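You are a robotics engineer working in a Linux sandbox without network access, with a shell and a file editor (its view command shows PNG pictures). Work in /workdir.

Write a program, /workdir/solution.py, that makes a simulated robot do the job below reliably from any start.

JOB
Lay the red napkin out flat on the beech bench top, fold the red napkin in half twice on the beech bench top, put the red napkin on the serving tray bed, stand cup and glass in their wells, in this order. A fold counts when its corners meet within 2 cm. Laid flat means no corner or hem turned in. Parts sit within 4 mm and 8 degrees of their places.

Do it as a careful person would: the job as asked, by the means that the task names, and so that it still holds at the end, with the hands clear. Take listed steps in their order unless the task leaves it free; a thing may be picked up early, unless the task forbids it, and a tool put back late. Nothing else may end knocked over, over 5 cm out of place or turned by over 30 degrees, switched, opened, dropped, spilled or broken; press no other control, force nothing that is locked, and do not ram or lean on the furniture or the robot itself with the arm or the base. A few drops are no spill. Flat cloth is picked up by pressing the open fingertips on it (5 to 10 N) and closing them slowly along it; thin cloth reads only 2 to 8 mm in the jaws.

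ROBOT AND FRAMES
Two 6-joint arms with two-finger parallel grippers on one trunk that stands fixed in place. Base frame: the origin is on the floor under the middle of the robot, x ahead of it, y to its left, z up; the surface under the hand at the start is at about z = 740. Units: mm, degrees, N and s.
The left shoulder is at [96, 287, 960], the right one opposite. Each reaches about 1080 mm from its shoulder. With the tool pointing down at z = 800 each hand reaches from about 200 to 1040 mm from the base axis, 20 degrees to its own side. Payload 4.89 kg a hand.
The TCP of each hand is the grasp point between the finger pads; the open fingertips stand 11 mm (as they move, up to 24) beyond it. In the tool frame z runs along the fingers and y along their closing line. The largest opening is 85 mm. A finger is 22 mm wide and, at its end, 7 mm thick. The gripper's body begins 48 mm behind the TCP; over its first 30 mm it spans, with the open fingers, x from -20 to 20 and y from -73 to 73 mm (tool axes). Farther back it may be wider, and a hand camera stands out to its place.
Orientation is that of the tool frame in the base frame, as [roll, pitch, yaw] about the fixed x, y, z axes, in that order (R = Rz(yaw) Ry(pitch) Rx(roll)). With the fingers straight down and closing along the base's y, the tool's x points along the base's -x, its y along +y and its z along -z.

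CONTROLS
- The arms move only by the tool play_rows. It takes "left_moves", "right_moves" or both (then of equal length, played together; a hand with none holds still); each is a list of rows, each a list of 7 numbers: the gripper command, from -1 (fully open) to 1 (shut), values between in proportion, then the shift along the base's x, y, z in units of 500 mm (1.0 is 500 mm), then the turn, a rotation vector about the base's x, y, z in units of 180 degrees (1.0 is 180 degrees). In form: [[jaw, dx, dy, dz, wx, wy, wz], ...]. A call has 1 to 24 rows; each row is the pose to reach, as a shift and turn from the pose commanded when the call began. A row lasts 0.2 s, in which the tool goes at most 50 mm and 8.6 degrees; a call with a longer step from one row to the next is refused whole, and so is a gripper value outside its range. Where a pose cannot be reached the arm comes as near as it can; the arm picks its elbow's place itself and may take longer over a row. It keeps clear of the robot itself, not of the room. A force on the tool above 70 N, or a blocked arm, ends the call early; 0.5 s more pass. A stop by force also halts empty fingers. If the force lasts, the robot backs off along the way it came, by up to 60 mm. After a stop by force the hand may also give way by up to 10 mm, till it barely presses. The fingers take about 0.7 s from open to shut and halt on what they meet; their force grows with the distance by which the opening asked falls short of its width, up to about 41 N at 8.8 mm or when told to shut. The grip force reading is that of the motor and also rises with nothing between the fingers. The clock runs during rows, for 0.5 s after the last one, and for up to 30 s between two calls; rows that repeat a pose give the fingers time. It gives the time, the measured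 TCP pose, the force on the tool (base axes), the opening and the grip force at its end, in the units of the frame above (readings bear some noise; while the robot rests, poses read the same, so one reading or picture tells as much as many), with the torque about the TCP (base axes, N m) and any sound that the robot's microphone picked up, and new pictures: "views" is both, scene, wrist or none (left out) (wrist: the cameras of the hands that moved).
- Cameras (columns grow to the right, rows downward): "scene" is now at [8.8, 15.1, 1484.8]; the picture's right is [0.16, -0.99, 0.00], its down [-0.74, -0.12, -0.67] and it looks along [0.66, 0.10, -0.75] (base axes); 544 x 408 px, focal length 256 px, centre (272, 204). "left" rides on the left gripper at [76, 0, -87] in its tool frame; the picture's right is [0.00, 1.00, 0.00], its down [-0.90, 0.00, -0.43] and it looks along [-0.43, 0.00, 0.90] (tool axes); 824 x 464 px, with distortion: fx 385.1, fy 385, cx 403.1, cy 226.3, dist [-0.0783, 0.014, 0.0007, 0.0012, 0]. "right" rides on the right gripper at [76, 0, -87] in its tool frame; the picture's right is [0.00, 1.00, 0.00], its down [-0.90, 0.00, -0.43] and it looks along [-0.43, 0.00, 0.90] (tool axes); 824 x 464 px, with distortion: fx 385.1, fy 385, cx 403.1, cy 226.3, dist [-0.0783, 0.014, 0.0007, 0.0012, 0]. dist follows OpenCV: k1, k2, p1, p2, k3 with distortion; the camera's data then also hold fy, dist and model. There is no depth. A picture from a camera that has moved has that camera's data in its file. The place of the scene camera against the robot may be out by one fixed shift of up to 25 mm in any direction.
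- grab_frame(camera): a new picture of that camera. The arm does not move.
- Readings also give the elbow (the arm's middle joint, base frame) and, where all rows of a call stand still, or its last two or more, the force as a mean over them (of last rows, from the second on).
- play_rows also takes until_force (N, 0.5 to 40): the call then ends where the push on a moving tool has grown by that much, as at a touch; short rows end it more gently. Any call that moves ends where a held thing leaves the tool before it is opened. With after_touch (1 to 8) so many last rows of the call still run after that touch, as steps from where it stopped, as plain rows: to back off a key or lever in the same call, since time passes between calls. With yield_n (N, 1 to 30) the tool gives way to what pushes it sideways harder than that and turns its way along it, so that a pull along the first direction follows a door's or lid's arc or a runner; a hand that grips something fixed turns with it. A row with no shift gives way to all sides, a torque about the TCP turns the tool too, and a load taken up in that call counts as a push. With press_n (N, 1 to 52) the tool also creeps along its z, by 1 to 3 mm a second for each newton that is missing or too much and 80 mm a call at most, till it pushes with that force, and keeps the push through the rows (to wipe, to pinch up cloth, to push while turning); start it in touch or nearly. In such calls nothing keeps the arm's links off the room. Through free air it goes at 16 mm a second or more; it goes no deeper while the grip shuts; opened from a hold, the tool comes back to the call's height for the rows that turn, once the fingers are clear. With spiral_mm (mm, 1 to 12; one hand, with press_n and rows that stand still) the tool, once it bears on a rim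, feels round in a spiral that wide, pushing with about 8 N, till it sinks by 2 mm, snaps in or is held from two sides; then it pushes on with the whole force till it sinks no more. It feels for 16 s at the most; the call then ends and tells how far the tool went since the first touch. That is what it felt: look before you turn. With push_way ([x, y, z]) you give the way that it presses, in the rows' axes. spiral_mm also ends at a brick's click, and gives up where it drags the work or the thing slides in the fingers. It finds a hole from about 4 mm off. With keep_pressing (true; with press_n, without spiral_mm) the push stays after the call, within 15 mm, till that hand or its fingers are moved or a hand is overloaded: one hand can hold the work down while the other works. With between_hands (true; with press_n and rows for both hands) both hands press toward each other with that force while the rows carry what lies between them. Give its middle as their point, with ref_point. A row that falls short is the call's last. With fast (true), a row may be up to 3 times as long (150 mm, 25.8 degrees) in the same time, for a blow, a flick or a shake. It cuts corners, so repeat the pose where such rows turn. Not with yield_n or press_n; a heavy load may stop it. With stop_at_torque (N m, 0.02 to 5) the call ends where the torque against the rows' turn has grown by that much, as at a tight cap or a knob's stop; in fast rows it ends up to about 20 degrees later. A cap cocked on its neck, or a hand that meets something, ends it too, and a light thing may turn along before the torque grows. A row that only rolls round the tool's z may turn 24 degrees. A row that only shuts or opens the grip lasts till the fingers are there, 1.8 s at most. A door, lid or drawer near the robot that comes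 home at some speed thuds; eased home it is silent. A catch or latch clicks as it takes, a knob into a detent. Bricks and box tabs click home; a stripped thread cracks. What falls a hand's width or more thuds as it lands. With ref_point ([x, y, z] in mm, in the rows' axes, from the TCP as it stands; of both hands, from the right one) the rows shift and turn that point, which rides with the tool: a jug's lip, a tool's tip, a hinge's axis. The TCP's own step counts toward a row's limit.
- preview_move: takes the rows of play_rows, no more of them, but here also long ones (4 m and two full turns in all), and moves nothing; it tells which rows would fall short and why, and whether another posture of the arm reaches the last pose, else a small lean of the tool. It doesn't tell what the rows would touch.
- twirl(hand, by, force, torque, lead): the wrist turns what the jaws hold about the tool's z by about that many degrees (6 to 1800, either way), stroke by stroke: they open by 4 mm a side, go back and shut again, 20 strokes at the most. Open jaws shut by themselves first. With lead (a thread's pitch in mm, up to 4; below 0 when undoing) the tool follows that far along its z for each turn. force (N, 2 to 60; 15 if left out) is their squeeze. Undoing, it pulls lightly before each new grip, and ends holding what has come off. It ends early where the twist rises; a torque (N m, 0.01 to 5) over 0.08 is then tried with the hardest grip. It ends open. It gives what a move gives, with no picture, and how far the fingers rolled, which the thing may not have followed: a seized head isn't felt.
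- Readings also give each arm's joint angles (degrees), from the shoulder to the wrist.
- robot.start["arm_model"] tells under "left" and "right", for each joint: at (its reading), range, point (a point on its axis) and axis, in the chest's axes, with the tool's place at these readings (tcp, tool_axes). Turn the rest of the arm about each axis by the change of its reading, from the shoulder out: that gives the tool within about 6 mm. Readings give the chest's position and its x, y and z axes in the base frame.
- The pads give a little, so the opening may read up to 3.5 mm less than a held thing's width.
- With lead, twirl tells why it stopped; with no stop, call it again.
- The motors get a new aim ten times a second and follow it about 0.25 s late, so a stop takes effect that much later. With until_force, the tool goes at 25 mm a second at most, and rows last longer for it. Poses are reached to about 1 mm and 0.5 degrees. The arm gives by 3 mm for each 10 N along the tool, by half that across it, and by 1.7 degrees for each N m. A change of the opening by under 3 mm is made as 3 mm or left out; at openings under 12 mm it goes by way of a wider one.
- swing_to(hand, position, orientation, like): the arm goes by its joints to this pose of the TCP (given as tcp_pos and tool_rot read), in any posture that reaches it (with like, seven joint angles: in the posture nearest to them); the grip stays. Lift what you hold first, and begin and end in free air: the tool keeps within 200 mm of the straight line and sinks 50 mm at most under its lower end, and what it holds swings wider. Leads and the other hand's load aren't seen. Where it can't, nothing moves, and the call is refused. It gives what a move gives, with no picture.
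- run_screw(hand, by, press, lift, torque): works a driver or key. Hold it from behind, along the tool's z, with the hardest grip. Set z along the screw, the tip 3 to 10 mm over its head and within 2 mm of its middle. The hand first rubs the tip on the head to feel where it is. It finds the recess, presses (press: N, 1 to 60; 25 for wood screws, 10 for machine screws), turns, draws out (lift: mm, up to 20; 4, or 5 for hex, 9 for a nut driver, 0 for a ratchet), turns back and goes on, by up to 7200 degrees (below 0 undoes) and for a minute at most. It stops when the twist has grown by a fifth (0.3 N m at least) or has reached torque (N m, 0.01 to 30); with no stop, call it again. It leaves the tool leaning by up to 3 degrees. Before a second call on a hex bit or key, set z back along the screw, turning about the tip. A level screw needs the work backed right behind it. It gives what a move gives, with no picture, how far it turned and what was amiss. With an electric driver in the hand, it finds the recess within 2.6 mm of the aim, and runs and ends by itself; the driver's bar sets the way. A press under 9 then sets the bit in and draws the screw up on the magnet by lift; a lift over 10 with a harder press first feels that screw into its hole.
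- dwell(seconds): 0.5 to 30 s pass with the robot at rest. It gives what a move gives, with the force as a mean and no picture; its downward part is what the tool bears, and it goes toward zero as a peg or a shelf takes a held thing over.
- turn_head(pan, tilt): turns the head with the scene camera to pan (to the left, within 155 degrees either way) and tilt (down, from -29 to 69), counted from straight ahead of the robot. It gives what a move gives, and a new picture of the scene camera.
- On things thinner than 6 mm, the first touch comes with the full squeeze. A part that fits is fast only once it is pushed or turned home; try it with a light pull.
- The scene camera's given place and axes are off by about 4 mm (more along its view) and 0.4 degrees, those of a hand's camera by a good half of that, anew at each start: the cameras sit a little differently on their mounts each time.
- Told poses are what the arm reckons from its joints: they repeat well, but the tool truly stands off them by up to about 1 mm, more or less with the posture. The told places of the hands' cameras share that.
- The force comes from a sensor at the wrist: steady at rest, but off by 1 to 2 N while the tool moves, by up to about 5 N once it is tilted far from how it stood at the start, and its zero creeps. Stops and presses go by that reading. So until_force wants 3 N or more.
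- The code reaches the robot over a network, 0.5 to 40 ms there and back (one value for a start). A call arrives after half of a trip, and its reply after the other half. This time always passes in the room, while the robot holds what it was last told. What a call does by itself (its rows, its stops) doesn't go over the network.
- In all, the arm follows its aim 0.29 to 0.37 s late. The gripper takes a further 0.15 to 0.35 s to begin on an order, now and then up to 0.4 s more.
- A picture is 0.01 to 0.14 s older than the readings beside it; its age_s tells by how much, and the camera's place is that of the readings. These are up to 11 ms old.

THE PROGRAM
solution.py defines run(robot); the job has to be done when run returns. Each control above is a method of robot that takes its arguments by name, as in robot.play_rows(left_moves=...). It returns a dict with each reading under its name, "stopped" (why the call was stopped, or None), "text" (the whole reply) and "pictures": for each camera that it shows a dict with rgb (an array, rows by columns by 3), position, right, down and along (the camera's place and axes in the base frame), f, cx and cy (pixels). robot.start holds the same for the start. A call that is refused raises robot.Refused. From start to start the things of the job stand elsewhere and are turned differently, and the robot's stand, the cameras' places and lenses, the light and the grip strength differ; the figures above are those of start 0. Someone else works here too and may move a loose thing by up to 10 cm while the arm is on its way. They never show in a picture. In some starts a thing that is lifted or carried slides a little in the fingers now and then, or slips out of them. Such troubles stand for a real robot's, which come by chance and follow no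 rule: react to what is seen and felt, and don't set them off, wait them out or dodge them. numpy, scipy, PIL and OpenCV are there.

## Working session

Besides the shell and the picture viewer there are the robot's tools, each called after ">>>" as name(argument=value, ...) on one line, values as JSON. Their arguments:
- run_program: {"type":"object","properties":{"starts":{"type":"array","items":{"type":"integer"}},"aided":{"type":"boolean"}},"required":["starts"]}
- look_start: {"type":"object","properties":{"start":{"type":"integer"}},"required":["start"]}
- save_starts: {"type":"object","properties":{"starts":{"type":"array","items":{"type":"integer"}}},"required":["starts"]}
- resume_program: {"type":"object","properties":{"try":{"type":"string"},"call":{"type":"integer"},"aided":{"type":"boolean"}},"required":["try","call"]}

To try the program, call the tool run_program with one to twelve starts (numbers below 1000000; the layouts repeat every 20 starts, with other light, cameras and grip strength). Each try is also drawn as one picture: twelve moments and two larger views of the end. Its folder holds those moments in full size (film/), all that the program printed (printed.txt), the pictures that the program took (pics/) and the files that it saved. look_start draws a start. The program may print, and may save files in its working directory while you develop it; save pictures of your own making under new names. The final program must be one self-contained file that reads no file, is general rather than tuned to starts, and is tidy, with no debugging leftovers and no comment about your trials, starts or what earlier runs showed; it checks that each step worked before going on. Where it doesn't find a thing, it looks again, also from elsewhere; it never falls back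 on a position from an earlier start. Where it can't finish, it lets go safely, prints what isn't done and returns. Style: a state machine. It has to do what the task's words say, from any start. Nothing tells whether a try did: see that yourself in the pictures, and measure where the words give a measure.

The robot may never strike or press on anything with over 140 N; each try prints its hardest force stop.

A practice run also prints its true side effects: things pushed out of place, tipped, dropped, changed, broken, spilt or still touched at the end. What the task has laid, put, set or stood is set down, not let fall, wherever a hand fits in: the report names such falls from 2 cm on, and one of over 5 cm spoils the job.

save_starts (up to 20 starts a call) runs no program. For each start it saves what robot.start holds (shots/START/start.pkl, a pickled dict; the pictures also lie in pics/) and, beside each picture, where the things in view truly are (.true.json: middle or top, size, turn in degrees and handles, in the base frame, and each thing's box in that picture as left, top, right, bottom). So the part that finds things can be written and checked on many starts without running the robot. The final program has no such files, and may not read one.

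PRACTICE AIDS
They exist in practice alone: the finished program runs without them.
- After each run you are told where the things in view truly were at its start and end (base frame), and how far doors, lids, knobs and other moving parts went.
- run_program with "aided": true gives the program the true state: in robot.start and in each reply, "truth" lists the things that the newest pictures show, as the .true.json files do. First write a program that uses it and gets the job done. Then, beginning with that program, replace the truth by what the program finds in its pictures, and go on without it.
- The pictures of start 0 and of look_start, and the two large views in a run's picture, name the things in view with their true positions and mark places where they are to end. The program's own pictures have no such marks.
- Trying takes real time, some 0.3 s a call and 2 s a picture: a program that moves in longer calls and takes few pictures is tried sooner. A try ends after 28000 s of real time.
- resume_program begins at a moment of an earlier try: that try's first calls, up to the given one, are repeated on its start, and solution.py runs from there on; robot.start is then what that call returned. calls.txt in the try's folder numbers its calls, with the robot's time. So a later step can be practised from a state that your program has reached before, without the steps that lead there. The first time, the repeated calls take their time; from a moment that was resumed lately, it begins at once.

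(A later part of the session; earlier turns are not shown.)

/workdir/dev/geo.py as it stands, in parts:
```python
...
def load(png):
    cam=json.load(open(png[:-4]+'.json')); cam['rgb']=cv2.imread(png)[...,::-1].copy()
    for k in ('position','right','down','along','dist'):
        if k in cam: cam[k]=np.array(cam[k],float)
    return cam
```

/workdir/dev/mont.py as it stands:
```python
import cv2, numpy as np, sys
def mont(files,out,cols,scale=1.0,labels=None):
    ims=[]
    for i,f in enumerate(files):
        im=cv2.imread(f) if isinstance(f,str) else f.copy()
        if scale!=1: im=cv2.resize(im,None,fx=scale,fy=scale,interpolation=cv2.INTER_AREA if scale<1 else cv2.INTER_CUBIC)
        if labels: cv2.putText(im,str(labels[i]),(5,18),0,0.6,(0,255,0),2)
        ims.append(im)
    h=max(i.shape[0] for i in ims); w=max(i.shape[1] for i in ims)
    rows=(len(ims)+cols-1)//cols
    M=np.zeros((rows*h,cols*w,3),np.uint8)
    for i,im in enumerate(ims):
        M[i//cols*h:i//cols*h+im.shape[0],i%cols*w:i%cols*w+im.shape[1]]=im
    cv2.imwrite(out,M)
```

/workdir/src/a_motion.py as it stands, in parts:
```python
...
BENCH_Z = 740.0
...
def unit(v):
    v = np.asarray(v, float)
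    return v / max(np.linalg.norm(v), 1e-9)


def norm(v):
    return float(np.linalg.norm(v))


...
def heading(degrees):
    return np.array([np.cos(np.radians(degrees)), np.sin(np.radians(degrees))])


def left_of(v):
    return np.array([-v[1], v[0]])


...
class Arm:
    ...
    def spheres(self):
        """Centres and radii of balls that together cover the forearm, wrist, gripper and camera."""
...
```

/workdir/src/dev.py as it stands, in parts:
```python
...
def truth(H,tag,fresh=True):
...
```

>>> run_program(starts=[1000,1001,1002,1003,1004,1005,1006,1007,1008,1010,1011,1012], aided=true)

```text
start 1000: the program ran to its end; ended at 3 s after 6 calls; force stops 0; side effects: none; picture: runs/021_start1000/film.png
truly, at the start (base frame, mm): red napkin middle [870.0, -134.0, 747.0], its own corners [[835.0, -13.0, 741.0], [916.0, -180.0, 755.0], [885.0, -89.0, 754.0], [999.0, -137.0, 749.0]], 36% lying open; beech bench top top [880.0, 300.0, 740.0], turned 90.0 degrees; serving tray bed top [738.0, 444.0, 746.0], turned -144.0 degrees; serving tray middle [763.0, 410.0, 747.0], turned -144.0 degrees; orange demitasse cup middle [549.0, -103.0, 767.0], turned -110.0 degrees; small water glass middle [605.0, -230.0, 778.0], turned -15.0 degrees; almond cookie box middle [585.0, -370.0, 759.0], turned -3.0 degrees; sugar cube box middle [708.0, -420.0, 755.0], turned -87.0 degrees; shipping label middle [825.0, -425.0, 815.0], turned -90.0 degrees; ground coffee pack middle [585.0, -465.0, 760.0], turned 2.0 degrees
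truly, at the end (base frame, mm): red napkin middle [870.0, -134.0, 747.0], its own corners [[835.0, -13.0, 741.0], [916.0, -180.0, 755.0], [885.0, -89.0, 754.0], [999.0, -137.0, 749.0]], 36% lying open; beech bench top top [880.0, 300.0, 740.0], turned 90.0 degrees; serving tray bed top [738.0, 444.0, 746.0], turned -144.0 degrees; serving tray middle [763.0, 410.0, 747.0], turned -144.0 degrees; orange demitasse cup middle [549.0, -103.0, 767.0], turned -110.0 degrees; small water glass middle [605.0, -230.0, 778.0], turned -15.0 degrees; shipping label middle [825.0, -425.0, 815.0], turned -90.0 degrees; almond cookie box middle [585.0, -370.0, 759.0], turned -3.0 degrees

start 1001: the program ran to its end; ended at 8 s after 12 calls; force stops 0; side effects: none; picture: runs/021_start1001/film.png
truly, at the start (base frame, mm): red napkin middle [682.0, -238.0, 748.0], its own corners [[634.0, -107.0, 741.0], [734.0, -292.0, 759.0], [696.0, -193.0, 753.0], [810.0, -241.0, 749.0]], 36% lying open; beech bench top top [680.0, 200.0, 740.0], turned 90.0 degrees; serving tray bed top [554.0, 264.0, 746.0], turned 27.0 degrees; serving tray middle [535.0, 301.0, 747.0], turned 27.0 degrees; orange demitasse cup middle [423.0, -233.0, 767.0], turned 20.0 degrees; small water glass middle [412.0, -319.0, 778.0], turned -101.0 degrees; shipping label middle [625.0, -525.0, 815.0], turned -90.0 degrees; label feeder middle [655.0, -525.0, 777.0], turned -90.0 degrees; sugar cube box middle [508.0, -520.0, 755.0], turned -87.0 degrees; almond cookie box middle [385.0, -470.0, 759.0], turned -3.0 degrees
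truly, at the end (base frame, mm): red napkin middle [682.0, -238.0, 748.0], its own corners [[634.0, -107.0, 741.0], [734.0, -292.0, 759.0], [696.0, -193.0, 753.0], [810.0, -241.0, 749.0]], 36% lying open; beech bench top top [680.0, 200.0, 740.0], turned 90.0 degrees; serving tray bed top [554.0, 264.0, 746.0], turned 27.0 degrees; serving tray middle [535.0, 301.0, 747.0], turned 27.0 degrees; orange demitasse cup middle [423.0, -233.0, 767.0], turned 20.0 degrees; small water glass middle [412.0, -319.0, 778.0], turned -101.0 degrees; almond cookie box middle [385.0, -470.0, 759.0], turned -3.0 degrees; sugar cube box middle [508.0, -520.0, 755.0], turned -87.0 degrees; shipping label middle [625.0, -525.0, 815.0], turned -90.0 degrees; ground coffee pack middle [385.0, -565.0, 760.0], turned 2.0 degrees; label feeder middle [655.0, -525.0, 777.0], turned -90.0 degrees; brown carton left wall middle [450.0, -715.0, 748.0], turned to 2.0 degrees (shut 90.0, open 0.0); brown carton left top flap middle [532.0, -715.0, 748.0], turned to 0.0 degrees (shut 90.0, open 0.0); brown carton left bottom flap middle [368.0, -715.0, 748.0], turned to 0.0 degrees (shut 90.0, open 0.0)
truly, parts that move: brown carton left wall turns from 90 (shut) to 0 (open) degrees: 2 at the start, 2 to 2 on the way, 2 at the end; brown carton left top flap turns from 90 (shut) to 0 (open) degrees: 0 at the start, 0 to 0 on the way, 0 at the end; brown carton left bottom flap turns from 90 (shut) to 0 (open) degrees: 0 at the start, 0 to 0 on the way, 0 at the end

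start 1002: the program ran to its end; ended at 7 s after 12 calls; force stops 0; side effects: none; picture: runs/021_start1002/film.png
truly, at the start (base frame, mm): red napkin middle [814.0, -119.0, 747.0], its own corners [[817.0, 12.0, 741.0], [846.0, -202.0, 758.0], [851.0, -59.0, 759.0], [936.0, -163.0, 749.0]], 36% lying open; beech bench top top [830.0, 300.0, 740.0], turned 90.0 degrees; serving tray bed top [612.0, 644.0, 746.0], turned -169.0 degrees; serving tray middle [621.0, 603.0, 747.0], turned -169.0 degrees; orange demitasse cup middle [564.0, -126.0, 767.0], turned -101.0 degrees; small water glass middle [570.0, -237.0, 778.0], turned -16.0 degrees; almond cookie box middle [535.0, -370.0, 759.0], turned -3.0 degrees; shipping label middle [775.0, -425.0, 815.0], turned -90.0 degrees; sugar cube box middle [658.0, -420.0, 755.0], turned -87.0 degrees; label feeder middle [805.0, -425.0, 777.0], turned -90.0 degrees
truly, at the end (base frame, mm): red napkin middle [814.0, -119.0, 747.0], its own corners [[817.0, 12.0, 741.0], [846.0, -202.0, 758.0], [851.0, -59.0, 759.0], [936.0, -163.0, 749.0]], 36% lying open; beech bench top top [830.0, 300.0, 740.0], turned 90.0 degrees; serving tray bed top [612.0, 644.0, 746.0], turned -169.0 degrees; serving tray middle [621.0, 603.0, 747.0], turned -169.0 degrees; orange demitasse cup middle [564.0, -126.0, 767.0], turned -101.0 degrees; small water glass middle [570.0, -237.0, 778.0], turned -16.0 degrees; almond cookie box middle [535.0, -370.0, 759.0], turned -3.0 degrees; sugar cube box middle [658.0, -420.0, 755.0], turned -87.0 degrees; shipping label middle [775.0, -425.0, 815.0], turned -90.0 degrees; ground coffee pack middle [535.0, -465.0, 760.0], turned 2.0 degrees; label feeder middle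 [805.0, -425.0, 777.0], turned -90.0 degrees; brown carton left wall middle [600.0, -615.0, 748.0], turned to 2.0 degrees (shut 90.0, open 0.0); brown carton left top flap middle [682.0, -615.0, 748.0], turned to 0.0 degrees (shut 90.0, open 0.0); brown carton left bottom flap middle [518.0, -615.0, 748.0], turned to 0.0 degrees (shut 90.0, open 0.0); brown carton middle [600.0, -645.0, 742.0], turned -90.0 degrees; brown carton front top flap middle [686.0, -645.0, 742.0], turned to 0.0 degrees (shut 90.0, open 0.0)
truly, parts that move: brown carton left wall turns from 90 (shut) to 0 (open) degrees: 2 at the start, 2 to 2 on the way, 2 at the end; brown carton left top flap turns from 90 (shut) to 0 (open) degrees: 0 at the start, 0 to 0 on the way, 0 at the end; brown carton left bottom flap turns from 90 (shut) to 0 (open) degrees: 0 at the start, 0 to 0 on the way, 0 at the end; brown carton front bottom flap turns from 90 (shut) to 0 (open) degrees: 0 at the start, 0 to 0 on the way, 0 at the end; brown carton front top flap turns from 90 (shut) to 0 (open) degrees: 0 at the start, 0 to 0 on the way, 0 at the end

start 1003: the program ran to its end; ended at 7 s after 12 calls; force stops 0; side effects: none; picture: runs/021_start1003/film.png
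truly, at the start (base frame, mm): red napkin middle [781.0, -219.0, 747.0], its own corners [[744.0, -96.0, 741.0], [825.0, -270.0, 756.0], [796.0, -175.0, 753.0], [909.0, -223.0, 749.0]], 36% lying open; beech bench top top [780.0, 250.0, 740.0], turned 90.0 degrees; serving tray bed top [683.0, 289.0, 746.0], turned 36.0 degrees; serving tray middle [659.0, 323.0, 747.0], turned 36.0 degrees; orange demitasse cup middle [471.0, -141.0, 767.0], turned -118.0 degrees; small water glass middle [535.0, -236.0, 778.0], turned -12.0 degrees; shipping label middle [725.0, -475.0, 815.0], turned -90.0 degrees; almond cookie box middle [485.0, -420.0, 759.0], turned -3.0 degrees; sugar cube box middle [608.0, -470.0, 755.0], turned -87.0 degrees; label feeder middle [755.0, -475.0, 777.0], turned -90.0 degrees
truly, at the end (base frame, mm): red napkin middle [781.0, -219.0, 747.0], its own corners [[744.0, -96.0, 741.0], [825.0, -270.0, 756.0], [796.0, -175.0, 753.0], [909.0, -223.0, 749.0]], 36% lying open; beech bench top top [780.0, 250.0, 740.0], turned 90.0 degrees; serving tray bed top [683.0, 289.0, 746.0], turned 36.0 degrees; serving tray middle [659.0, 323.0, 747.0], turned 36.0 degrees; orange demitasse cup middle [471.0, -141.0, 767.0], turned -118.0 degrees; small water glass middle [535.0, -236.0, 778.0], turned -12.0 degrees; almond cookie box middle [485.0, -420.0, 759.0], turned -3.0 degrees; sugar cube box middle [608.0, -470.0, 755.0], turned -87.0 degrees; shipping label middle [725.0, -475.0, 815.0], turned -90.0 degrees; label feeder middle [755.0, -475.0, 777.0], turned -90.0 degrees; ground coffee pack middle [485.0, -515.0, 760.0], turned 2.0 degrees

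start 1004: the program ran to its end; ended at 7 s after 12 calls; force stops 0; side effects: none; picture: runs/021_start1004/film.png
truly, at the start (base frame, mm): red napkin middle [834.0, -132.0, 747.0], its own corners [[769.0, -12.0, 741.0], [893.0, -176.0, 755.0], [840.0, -86.0, 752.0], [960.0, -114.0, 749.0]], 36% lying open; beech bench top top [830.0, 300.0, 740.0], turned 90.0 degrees; serving tray bed top [685.0, 521.0, 746.0], turned 163.0 degrees; serving tray middle [673.0, 481.0, 747.0], turned 163.0 degrees; orange demitasse cup middle [550.0, -47.0, 767.0], turned 2.0 degrees; small water glass middle [626.0, -195.0, 778.0], turned 71.0 degrees; almond cookie box middle [535.0, -370.0, 759.0], turned -3.0 degrees
truly, at the end (base frame, mm): red napkin middle [834.0, -132.0, 747.0], its own corners [[769.0, -12.0, 741.0], [893.0, -176.0, 755.0], [840.0, -86.0, 752.0], [960.0, -114.0, 749.0]], 36% lying open; beech bench top top [830.0, 300.0, 740.0], turned 90.0 degrees; serving tray bed top [685.0, 521.0, 746.0], turned 163.0 degrees; serving tray middle [673.0, 481.0, 747.0], turned 163.0 degrees; orange demitasse cup middle [550.0, -47.0, 767.0], turned 2.0 degrees; small water glass middle [626.0, -195.0, 778.0], turned 71.0 degrees; almond cookie box middle [535.0, -370.0, 759.0], turned -3.0 degrees; shipping label middle [775.0, -425.0, 815.0], turned -90.0 degrees; sugar cube box middle [658.0, -420.0, 755.0], turned -87.0 degrees; label feeder middle [805.0, -425.0, 777.0], turned -90.0 degrees; ground coffee pack middle [535.0, -465.0, 760.0], turned 2.0 degrees; brown carton left top flap middle [682.0, -615.0, 748.0], turned to 0.0 degrees (shut 90.0, open 0.0)
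truly, parts that move: brown carton left top flap turns from 90 (shut) to 0 (open) degrees: 0 at the start, 0 to 0 on the way, 0 at the end

start 1005: the program ran to its end; ended at 7 s after 12 calls; force stops 0; side effects: none; picture: runs/021_start1005/film.png
truly, at the start (base frame, mm): red napkin middle [772.0, -211.0, 748.0], its own corners [[718.0, -84.0, 741.0], [820.0, -265.0, 754.0], [783.0, -164.0, 754.0], [899.0, -204.0, 749.0]], 36% lying open; beech bench top top [780.0, 250.0, 740.0], turned 90.0 degrees; serving tray bed top [693.0, 411.0, 746.0], turned 174.0 degrees; serving tray middle [689.0, 369.0, 747.0], turned 174.0 degrees; orange demitasse cup middle [476.0, -78.0, 767.0], turned -5.0 degrees; small water glass middle [536.0, -266.0, 778.0], turned 125.0 degrees; almond cookie box middle [485.0, -420.0, 759.0], turned -3.0 degrees; sugar cube box middle [608.0, -470.0, 755.0], turned -87.0 degrees; shipping label middle [725.0, -475.0, 815.0], turned -90.0 degrees; ground coffee pack middle [485.0, -515.0, 760.0], turned 2.0 degrees; label feeder middle [755.0, -475.0, 777.0], turned -90.0 degrees
truly, at the end (base frame, mm): red napkin middle [772.0, -211.0, 748.0], its own corners [[718.0, -84.0, 741.0], [820.0, -265.0, 754.0], [783.0, -164.0, 754.0], [899.0, -204.0, 749.0]], 36% lying open; beech bench top top [780.0, 250.0, 740.0], turned 90.0 degrees; serving tray bed top [693.0, 411.0, 746.0], turned 174.0 degrees; serving tray middle [689.0, 369.0, 747.0], turned 174.0 degrees; orange demitasse cup middle [476.0, -78.0, 767.0], turned -5.0 degrees; small water glass middle [536.0, -266.0, 778.0], turned 125.0 degrees; almond cookie box middle [485.0, -420.0, 759.0], turned -3.0 degrees; sugar cube box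 middle [608.0, -470.0, 755.0], turned -87.0 degrees; shipping label middle [725.0, -475.0, 815.0], turned -90.0 degrees; label feeder middle [755.0, -475.0, 777.0], turned -90.0 degrees; ground coffee pack middle [485.0, -515.0, 760.0], turned 2.0 degrees; brown carton left wall middle [550.0, -665.0, 748.0], turned to 2.0 degrees (shut 90.0, open 0.0); brown carton left top flap middle [632.0, -665.0, 748.0], turned to 0.0 degrees (shut 90.0, open 0.0)
truly, parts that move: brown carton left wall turns from 90 (shut) to 0 (open) degrees: 2 at the start, 2 to 2 on the way, 2 at the end; brown carton left top flap turns from 90 (shut) to 0 (open) degrees: 0 at the start, 0 to 0 on the way, 0 at the end

start 1006: the program ran to its end; ended at 9 s after 12 calls; force stops 0; side effects: none; picture: runs/021_start1006/film.png
truly, at the start (base frame, mm): red napkin middle [762.0, -305.0, 748.0], its own corners [[691.0, -173.0, 741.0], [813.0, -366.0, 756.0], [773.0, -257.0, 753.0], [891.0, -295.0, 749.0]], 37% lying open; beech bench top top [780.0, 150.0, 740.0], turned 90.0 degrees; serving tray bed top [743.0, 348.0, 746.0], turned 81.0 degrees; serving tray middle [701.0, 354.0, 747.0], turned 81.0 degrees; orange demitasse cup middle [489.0, -224.0, 767.0], turned -25.0 degrees; small water glass middle [580.0, -335.0, 778.0], turned -83.0 degrees; shipping label middle [725.0, -575.0, 815.0], turned -90.0 degrees; almond cookie box middle [485.0, -520.0, 759.0], turned -3.0 degrees; sugar cube box middle [608.0, -570.0, 755.0], turned -87.0 degrees; label feeder middle [755.0, -575.0, 777.0], turned -90.0 degrees; ground coffee pack middle [485.0, -615.0, 760.0], turned 2.0 degrees
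truly, at the end (base frame, mm): red napkin middle [762.0, -305.0, 748.0], its own corners [[691.0, -173.0, 741.0], [813.0, -366.0, 756.0], [773.0, -257.0, 753.0], [891.0, -295.0, 749.0]], 37% lying open; beech bench top top [780.0, 150.0, 740.0], turned 90.0 degrees; serving tray bed top [743.0, 348.0, 746.0], turned 81.0 degrees; serving tray middle [701.0, 354.0, 747.0], turned 81.0 degrees; orange demitasse cup middle [489.0, -224.0, 767.0], turned -25.0 degrees; small water glass middle [580.0, -335.0, 778.0], turned -83.0 degrees; almond cookie box middle [485.0, -520.0, 759.0], turned -3.0 degrees; shipping label middle [725.0, -575.0, 815.0], turned -90.0 degrees; sugar cube box middle [608.0, -570.0, 755.0], turned -87.0 degrees; label feeder middle [755.0, -575.0, 777.0], turned -90.0 degrees; ground coffee pack middle [485.0, -615.0, 760.0], turned 2.0 degrees

start 1007: the program ran to its end; ended at 8 s after 12 calls; force stops 0; side effects: none; picture: runs/021_start1007/film.png
truly, at the start (base frame, mm): red napkin middle [707.0, -158.0, 747.0], its own corners [[662.0, -32.0, 741.0], [749.0, -212.0, 755.0], [719.0, -112.0, 753.0], [834.0, -154.0, 749.0]], 36% lying open; beech bench top top [730.0, 300.0, 740.0], turned 90.0 degrees; serving tray bed top [534.0, 625.0, 746.0], turned -159.0 degrees; serving tray middle [549.0, 585.0, 747.0], turned -159.0 degrees; orange demitasse cup middle [480.0, -55.0, 767.0], turned 96.0 degrees; small water glass middle [496.0, -167.0, 778.0], turned -69.0 degrees; almond cookie box middle [435.0, -370.0, 759.0], turned -3.0 degrees; shipping label middle [675.0, -425.0, 815.0], turned -90.0 degrees
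truly, at the end (base frame, mm): red napkin middle [707.0, -158.0, 747.0], its own corners [[662.0, -32.0, 741.0], [749.0, -212.0, 755.0], [719.0, -112.0, 753.0], [834.0, -154.0, 749.0]], 36% lying open; beech bench top top [730.0, 300.0, 740.0], turned 90.0 degrees; serving tray bed top [534.0, 625.0, 746.0], turned -159.0 degrees; serving tray middle [549.0, 585.0, 747.0], turned -159.0 degrees; orange demitasse cup middle [480.0, -55.0, 767.0], turned 96.0 degrees; small water glass middle [496.0, -167.0, 778.0], turned -69.0 degrees; almond cookie box middle [435.0, -370.0, 759.0], turned -3.0 degrees; sugar cube box middle [558.0, -420.0, 755.0], turned -87.0 degrees; shipping label middle [675.0, -425.0, 815.0], turned -90.0 degrees; label feeder middle [705.0, -425.0, 777.0], turned -90.0 degrees; ground coffee pack middle [435.0, -465.0, 760.0], turned 2.0 degrees

start 1008: the program ran to its end; ended at 9 s after 12 calls; force stops 0; side effects: none; picture: runs/021_start1008/film.png
truly, at the start (base frame, mm): red napkin middle [712.0, -343.0, 748.0], its own corners [[655.0, -230.0, 741.0], [759.0, -380.0, 755.0], [719.0, -296.0, 759.0], [836.0, -322.0, 747.0]], 37% lying open; beech bench top top [680.0, 100.0, 740.0], turned 90.0 degrees; serving tray bed top [631.0, 135.0, 746.0], turned 56.0 degrees; serving tray middle [596.0, 158.0, 747.0], turned 56.0 degrees; orange demitasse cup middle [439.0, -247.0, 767.0], turned -109.0 degrees; small water glass middle [407.0, -362.0, 778.0], turned -47.0 degrees; shipping label middle [625.0, -625.0, 815.0], turned -90.0 degrees; label feeder middle [655.0, -625.0, 777.0], turned -90.0 degrees; sugar cube box middle [508.0, -620.0, 755.0], turned -87.0 degrees
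truly, at the end (base frame, mm): red napkin middle [712.0, -343.0, 748.0], its own corners [[655.0, -230.0, 741.0], [759.0, -380.0, 755.0], [719.0, -296.0, 759.0], [836.0, -322.0, 747.0]], 37% lying open; beech bench top top [680.0, 100.0, 740.0], turned 90.0 degrees; serving tray bed top [631.0, 135.0, 746.0], turned 56.0 degrees; serving tray middle [596.0, 158.0, 747.0], turned 56.0 degrees; orange demitasse cup middle [439.0, -247.0, 767.0], turned -109.0 degrees; small water glass middle [407.0, -362.0, 778.0], turned -47.0 degrees; almond cookie box middle [385.0, -570.0, 759.0], turned -3.0 degrees; sugar cube box middle [508.0, -620.0, 755.0], turned -87.0 degrees; shipping label middle [625.0, -625.0, 815.0], turned -90.0 degrees; ground coffee pack middle [385.0, -665.0, 760.0], turned 2.0 degrees; label feeder middle [655.0, -625.0, 777.0], turned -90.0 degrees

start 1010: the program ran to its end; ended at 4 s after 6 calls; force stops 0; side effects: none; picture: runs/021_start1010/film.png
truly, at the start (base frame, mm): red napkin middle [870.0, -308.0, 747.0], its own corners [[797.0, -185.0, 741.0], [936.0, -363.0, 757.0], [876.0, -260.0, 753.0], [997.0, -290.0, 749.0]], 37% lying open; beech bench top top [880.0, 150.0, 740.0], turned 90.0 degrees; serving tray bed top [784.0, 189.0, 746.0], turned -11.0 degrees; serving tray middle [792.0, 230.0, 747.0], turned -11.0 degrees; orange demitasse cup middle [680.0, -224.0, 767.0], turned 159.0 degrees; small water glass middle [581.0, -387.0, 778.0], turned 156.0 degrees; almond cookie box middle [585.0, -520.0, 759.0], turned -3.0 degrees; ground coffee pack middle [585.0, -615.0, 760.0], turned 2.0 degrees; sugar cube box middle [708.0, -570.0, 755.0], turned -87.0 degrees; shipping label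 middle [825.0, -575.0, 815.0], turned -90.0 degrees
truly, at the end (base frame, mm): red napkin middle [870.0, -308.0, 747.0], its own corners [[797.0, -185.0, 741.0], [936.0, -363.0, 757.0], [876.0, -260.0, 753.0], [997.0, -290.0, 749.0]], 37% lying open; beech bench top top [880.0, 150.0, 740.0], turned 90.0 degrees; serving tray bed top [784.0, 189.0, 746.0], turned -11.0 degrees; serving tray middle [792.0, 230.0, 747.0], turned -11.0 degrees; orange demitasse cup middle [680.0, -224.0, 767.0], turned 159.0 degrees; small water glass middle [581.0, -387.0, 778.0], turned 156.0 degrees

start 1011: the program ran to its end; ended at 8 s after 12 calls; force stops 0; side effects: none; picture: runs/021_start1011/film.png
truly, at the start (base frame, mm): red napkin middle [688.0, -309.0, 747.0], its own corners [[644.0, -189.0, 741.0], [734.0, -354.0, 754.0], [702.0, -262.0, 754.0], [816.0, -305.0, 748.0]], 36% lying open; beech bench top top [680.0, 150.0, 740.0], turned 90.0 degrees; serving tray bed top [597.0, 231.0, 746.0], turned 78.0 degrees; serving tray middle [556.0, 239.0, 747.0], turned 78.0 degrees; orange demitasse cup middle [347.0, -203.0, 767.0], turned -171.0 degrees; small water glass middle [443.0, -357.0, 778.0], turned 168.0 degrees; shipping label middle [625.0, -575.0, 815.0], turned -90.0 degrees; label feeder middle [655.0, -575.0, 777.0], turned -90.0 degrees; sugar cube box middle [508.0, -570.0, 755.0], turned -87.0 degrees
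truly, at the end (base frame, mm): red napkin middle [688.0, -309.0, 747.0], its own corners [[644.0, -189.0, 741.0], [734.0, -354.0, 754.0], [702.0, -262.0, 754.0], [816.0, -305.0, 748.0]], 36% lying open; beech bench top top [680.0, 150.0, 740.0], turned 90.0 degrees; serving tray bed top [597.0, 231.0, 746.0], turned 78.0 degrees; serving tray middle [556.0, 239.0, 747.0], turned 78.0 degrees; orange demitasse cup middle [347.0, -203.0, 767.0], turned -171.0 degrees; small water glass middle [443.0, -357.0, 778.0], turned 168.0 degrees; almond cookie box middle [385.0, -520.0, 759.0], turned -3.0 degrees; sugar cube box middle [508.0, -570.0, 755.0], turned -87.0 degrees; shipping label middle [625.0, -575.0, 815.0], turned -90.0 degrees; label feeder middle [655.0, -575.0, 777.0], turned -90.0 degrees; ground coffee pack middle [385.0, -615.0, 760.0], turned 2.0 degrees; brown carton left wall middle [450.0, -765.0, 748.0], turned to 2.0 degrees (shut 90.0, open 0.0); brown carton left top flap middle [533.0, -765.0, 748.0], turned to 0.0 degrees (shut 90.0, open 0.0)
truly, parts that move: brown carton left wall turns from 90 (shut) to 0 (open) degrees: 2 at the start, 2 to 2 on the way, 2 at the end; brown carton left top flap turns from 90 (shut) to 0 (open) degrees: 0 at the start, 0 to 0 on the way, 0 at the end

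start 1012: the program ran to its end; ended at 7 s after 9 calls; force stops 0; side effects: none; picture: runs/021_start1012/film.png
truly, at the start (base frame, mm): red napkin middle [791.0, -322.0, 747.0], its own corners [[804.0, -185.0, 741.0], [814.0, -413.0, 749.0], [820.0, -289.0, 759.0], [904.0, -374.0, 748.0]], 37% lying open; beech bench top top [780.0, 100.0, 740.0], turned 90.0 degrees; serving tray bed top [772.0, 308.0, 746.0], turned 133.0 degrees; serving tray middle [741.0, 279.0, 747.0], turned 133.0 degrees; orange demitasse cup middle [469.0, -269.0, 767.0], turned 66.0 degrees; small water glass middle [539.0, -421.0, 778.0], turned 32.0 degrees; almond cookie box middle [485.0, -570.0, 759.0], turned -3.0 degrees; sugar cube box middle [608.0, -620.0, 755.0], turned -87.0 degrees; shipping label middle [725.0, -625.0, 815.0], turned -90.0 degrees; ground coffee pack middle [485.0, -665.0, 760.0], turned 2.0 degrees; label feeder middle [755.0, -625.0, 777.0], turned -90.0 degrees
truly, at the end (base frame, mm): red napkin middle [791.0, -322.0, 747.0], its own corners [[804.0, -185.0, 741.0], [814.0, -413.0, 749.0], [820.0, -289.0, 759.0], [904.0, -374.0, 748.0]], 37% lying open; beech bench top top [780.0, 100.0, 740.0], turned 90.0 degrees; serving tray bed top [772.0, 308.0, 746.0], turned 133.0 degrees; serving tray middle [741.0, 279.0, 747.0], turned 133.0 degrees; orange demitasse cup middle [469.0, -269.0, 767.0], turned 66.0 degrees; small water glass middle [539.0, -421.0, 778.0], turned 32.0 degrees; almond cookie box middle [485.0, -570.0, 759.0], turned -3.0 degrees; sugar cube box middle [608.0, -620.0, 755.0], turned -87.0 degrees; shipping label middle [725.0, -625.0, 815.0], turned -90.0 degrees; label feeder middle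 [755.0, -625.0, 777.0], turned -90.0 degrees; ground coffee pack middle [485.0, -665.0, 760.0], turned 2.0 degrees; brown carton left top flap middle [633.0, -815.0, 748.0], turned to 0.0 degrees (shut 90.0, open 0.0)
truly, parts that move: brown carton left wall turns from 90 (shut) to 0 (open) degrees: 2 at the start, 2 to 2 on the way, 2 at the end; brown carton left top flap turns from 90 (shut) to 0 (open) degrees: 0 at the start, 0 to 0 on the way, 0 at the end
```

```bash
cd /workdir/src
cat > b_vision.py <<'E'


# ------------------------------------------------------------------ pictures and maps

class Grid:
    """A level raster over the bench; rows run along x and columns along y."""

    def __init__(self, low, high, cell):
        self.low, self.cell = np.asarray(low, float), cell
        self.shape = tuple(np.ceil((np.asarray(high) - self.low) / cell).astype(int))

    @classmethod
    def around(cls, xy, half, cell):
        return cls(np.asarray(xy[:2]) - half, np.asarray(xy[:2]) + half, cell)

    def xy(self, index):
        return self.low + np.asarray(index, float) * self.cell

    def points(self):
        return self.xy(np.moveaxis(np.indices(self.shape), 0, -1))

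    def sample(self, image, xy, outside=0.0):
        index = np.moveaxis((np.asarray(xy) - self.low) / self.cell, -1, 0)
        return ndimage.map_coordinates(image, index.reshape(2, -1), np.float32, order=1,
                                       cval=outside).reshape(index.shape[1:])

    def blur(self, image, mm):
        return cv2.GaussianBlur(image.astype(np.float32), (0, 0), mm / self.cell)

    def morph(self, mask, operation, mm):
        size = 2 * max(1, round(mm / self.cell)) + 1
        disc = cv2.getStructuringElement(cv2.MORPH_ELLIPSE, (size, size))
        return cv2.morphologyEx(mask.astype(np.uint8), operation, disc) > 0

    def depth(self, mask):
        """How far each cell of the mask lies from its border."""
        return cv2.distanceTransform(np.pad(mask, 1).astype(np.uint8), cv2.DIST_L2, 5)[1:-1, 1:-1] * self.cell

    def outline(self, mask):
        contours = cv2.findContours(mask.astype(np.uint8), cv2.RETR_EXTERNAL, cv2.CHAIN_APPROX_NONE)[0]
        return self.xy(max(contours, key=cv2.contourArea)[:, 0, ::-1])

    def area(self, mask):
        return float(mask.sum() * self.cell ** 2)


class Picture:
    """A hand camera's picture, with the parts that show the robot itself marked as hidden."""

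    def __init__(self, data):
        self.rgb = np.asarray(data["rgb"], np.float32)
        self.origin = np.array(data["position"], float)
        self.axes = np.array([data["right"], data["down"], data["along"]], float)
        self.focus = np.array([data["f"], data.get("fy", data["f"])])
        self.centre = np.array([data["cx"], data["cy"]], float)
        self.lens = data.get("dist", [0.0] * 5)
        self.clear = np.ones(self.rgb.shape[:2], np.uint8)

    def project(self, points):
        seen = (points - self.origin) @ self.axes.T
        x, y = np.moveaxis(np.clip(seen[..., :2] / np.maximum(seen[..., 2:], 1.0), -1.6, 1.6), -1, 0)
        k1, k2, p1, p2, k3 = self.lens
        r2 = x * x + y * y
        gain = 1 + r2 * (k1 + r2 * (k2 + r2 * k3))
        bent = np.stack([x * gain + 2 * p1 * x * y + p2 * (r2 + 2 * x * x),
                         y * gain + p1 * (r2 + 2 * y * y) + 2 * p2 * x * y], -1)
        return bent * self.focus + self.centre

    def hide_fingers(self, gap):
        height, width = self.clear.shape
        inner, top = 1.75 * gap - 14, 258 + 0.2 * gap
        for side in (-1, 1):
            shape = [(inner, top), (inner + 65, top), (inner + 140, top + 75), (inner + 340, height),
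                     (inner, height)]
            cv2.fillPoly(self.clear, [np.int32([(self.centre[0] + side * u, v) for u, v in shape])], 0)

    def hide_arm(self, arm):
        for centre, radius in zip(*arm.spheres()):
            distance = (centre - self.origin) @ self.axes[2]
            if distance > 0.6 * norm(centre - self.origin):
                size = self.focus[0] * (radius + 12) * norm(centre - self.origin) / distance ** 2
                cv2.circle(self.clear, tuple(self.project(centre).astype(int).tolist()), int(size), 0, -1)

    def on_plane(self, xy, height):
        """The colours at these points of a level plane, and a weight that is 0 where they are unseen."""
        points = np.dstack([xy, np.full(xy.shape[:2], BENCH_Z + height)])
        pixels = self.project(points).astype(np.float32)
        colours = cv2.remap(self.rgb, pixels, None, cv2.INTER_LINEAR, borderMode=cv2.BORDER_REPLICATE)
        room = cv2.distanceTransform(np.pad(self.clear, 1), cv2.DIST_L2, 3)[1:-1, 1:-1]
        room = np.clip(cv2.remap(room, pixels, None, cv2.INTER_LINEAR) - 2, 0, 30) / 30
        return colours, room * (300 / np.linalg.norm(points - self.origin, axis=-1)) ** 3


class Map:
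    """Pictures laid onto one level plane, with their colours given against that of the bench."""

    def __init__(self, pictures, grid, height=1.0):
        self.grid = grid
        points, best = grid.points(), np.zeros(grid.shape, np.float32)
        self.logs = np.zeros((*grid.shape, 3), np.float32)
        for picture in pictures:
            colours, weight = picture.on_plane(points, height)
            better = weight > best
            self.logs[better] = np.log(colours[better] + 6) - picture.wood()
            best = np.maximum(best, weight)
        self.seen = best > 0
E
cat > /workdir/dev/vt.py <<'E'
import sys,glob,json,os,pickle
for f in ('a_motion.py','dev.py','b_vision.py'): exec(open('/workdir/src/'+f).read())
log=lambda *a: None
from mont import mont
def loadpic(png,gap=85):
    d=json.load(open(png[:-4]+'.json')); d['rgb']=cv2.imread(png)[...,::-1].copy(); p=Picture(d); p.hide_fingers(gap); return p
def pics(run,cam='*'):
    return sorted(f for f in glob.glob(run+'/pics/*_'+cam+'.png') if 'scene' not in f)
E
cd ../dev; ls ../runs/021_start1001/pics/*.png | xargs -n1 basename | tr '\n' ' '; python3 - <<'E'
from vt import *
Picture.wood=lambda s:0
ims=[]
for r in sorted(glob.glob('../runs/021*')):
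    P=[loadpic(f) for f in pics(r)[2:6]]
    g=Grid((200,-650),(1150,1000),3.4); m=Map(P,g)
    ims.append(np.clip(np.exp(m.logs)-6,0,255).astype(np.uint8)[::-1,::-1,::-1].copy())
mont(ims,'m.png',3,1.0)
E
```

```text
000_left.png 000_right.png 000_scene.png 002_left.png 003_right.png 005_left.png 006_right.png 009_left.png 010_right.png 012_left.png 013_right.png 
```

View /workdir/dev/m.png

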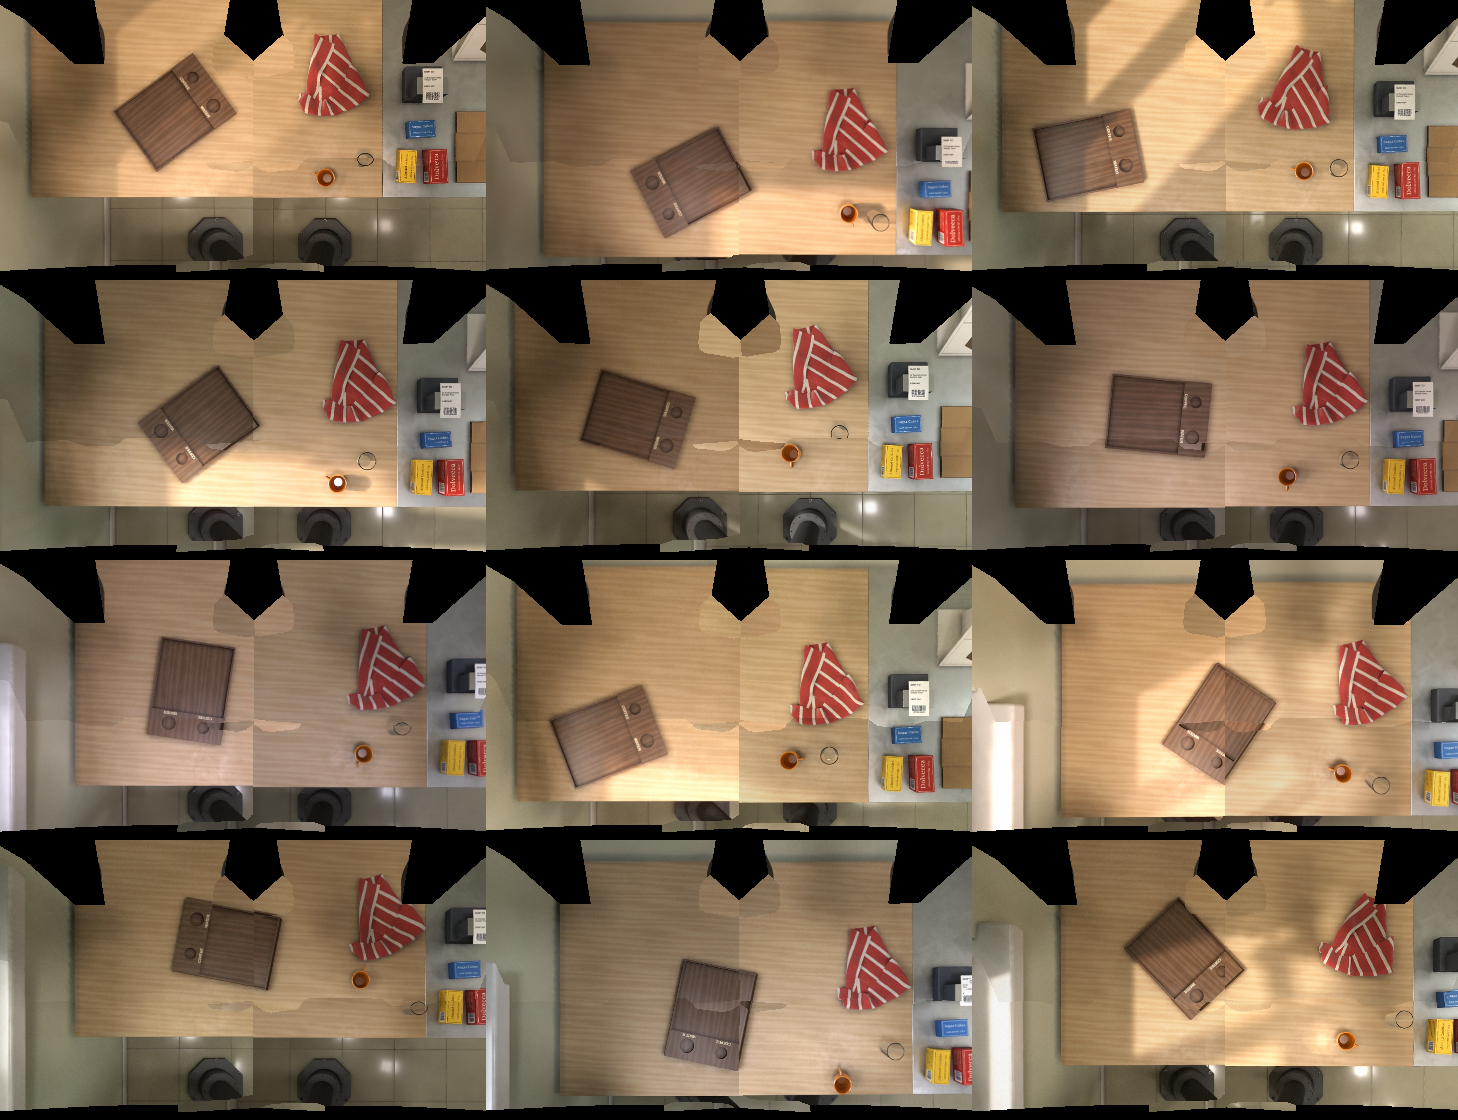

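```bash
cd /workdir/dev; python3 - <<'E'
from vt import *
ims=[];cups=[];gl=[]
for r in sorted(glob.glob('../runs/021*')):
    th=json.load(open(r+'/truth.json')); fs=pics(r)
    if len(fs)<10: continue
    t=th['serving tray']; c=np.array(t['centre'][:2]); u=unit(c-np.array(th['serving tray bed']['top'][:2])); u=heading(t['yaw']+90)
    a=np.arange(-185,185,1.0); b=np.arange(-140,140,1.0)
    xy=c+a[::-1,None,None]*u+b[None,::-1,None]*left_of(u)
    ims.append(loadpic(fs[6]).on_plane(xy,14)[0].astype(np.uint8)[...,::-1].copy())
    g=Grid.around(th['orange demitasse cup']['centre'],56,0.8); cups.append(loadpic(fs[7]).on_plane(g.points(),55)[0].astype(np.uint8)[::-1,::-1,::-1].copy())
    g=Grid.around(th['small water glass']['centre'],56,0.8); gl.append(loadpic(fs[9]).on_plane(g.points(),76)[0].astype(np.uint8)[::-1,::-1,::-1].copy())
mont(ims,'m1.png',5,1.0); mont(cups+[cups[0]*0]+gl,'m2.png',10,1.0)
cv2.imwrite('m.png',np.vstack([cv2.imread('m1.png'),cv2.imread('m2.png')]))
E
```

```text
(no output)
```

View /workdir/dev/m.png

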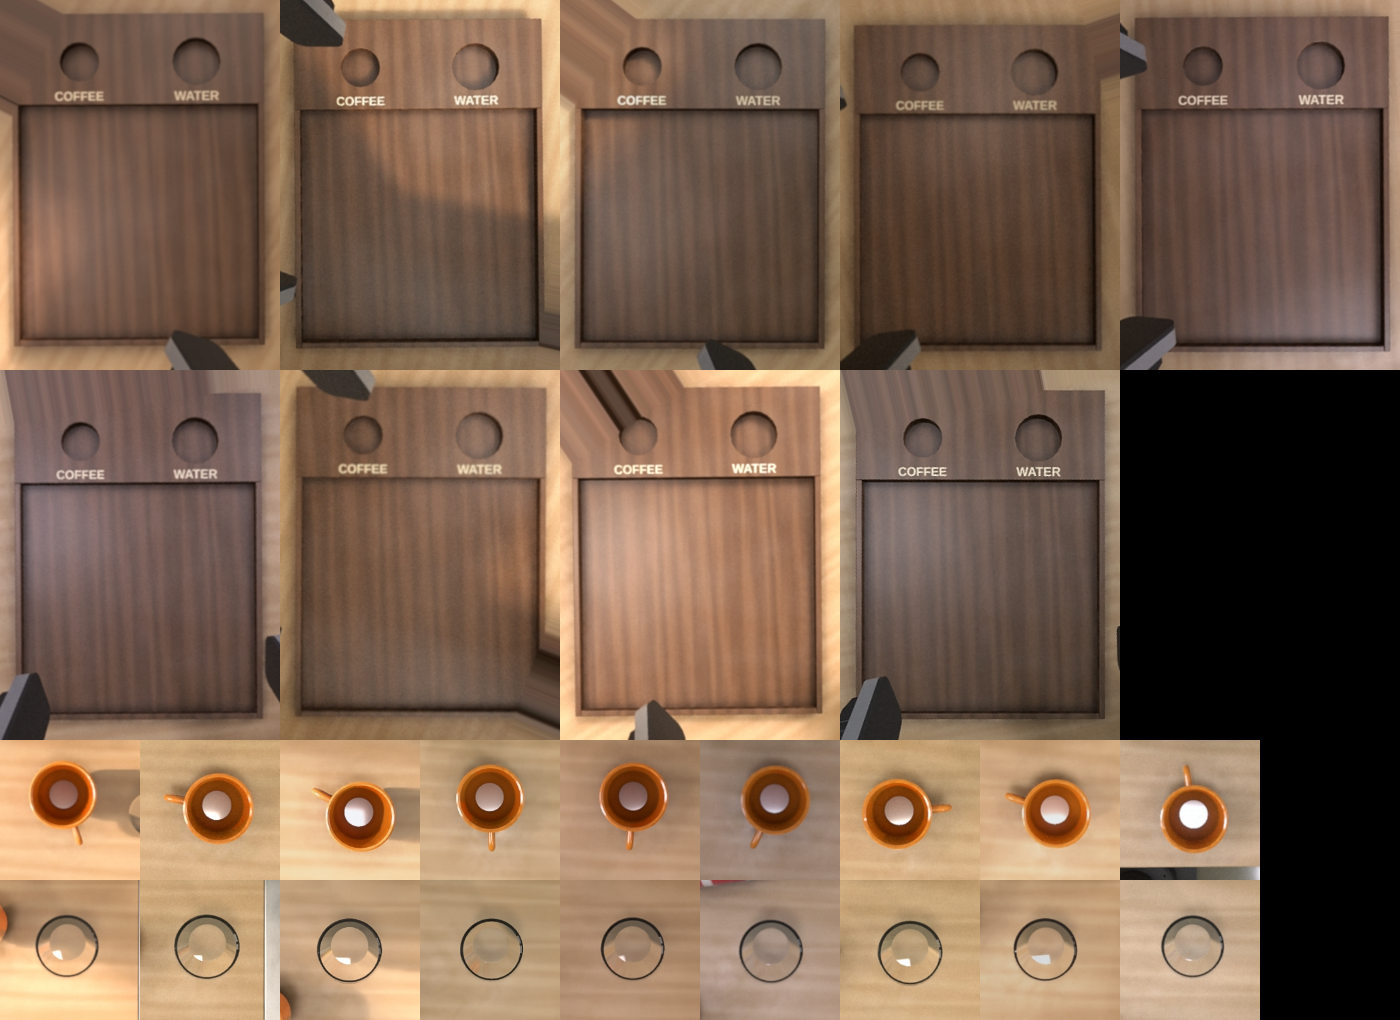

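```bash
cd /workdir/dev; python3 - <<'E'
from vt import *
Picture.wood=lambda s:0
ims=[]
for r in sorted(glob.glob('../runs/021*'))[::2]:
    P=[loadpic(f) for f in pics(r)[2:6]]
    g=Grid((200,-650),(1150,1000),3.4); m=Map(P,g); L=m.logs
    for f in ((L[...,0]-2*L[...,1]+L[...,2])*300+128,(L[...,0]-L[...,2])*200,(L[...,1]-3.5)*120):
        ims.append(cv2.cvtColor(np.clip(f,0,255).astype(np.uint8)[::-1,::-1].copy(),cv2.COLOR_GRAY2BGR))
mont(ims,'m.png',3,0.9)
E
```

```text
(no output)
```

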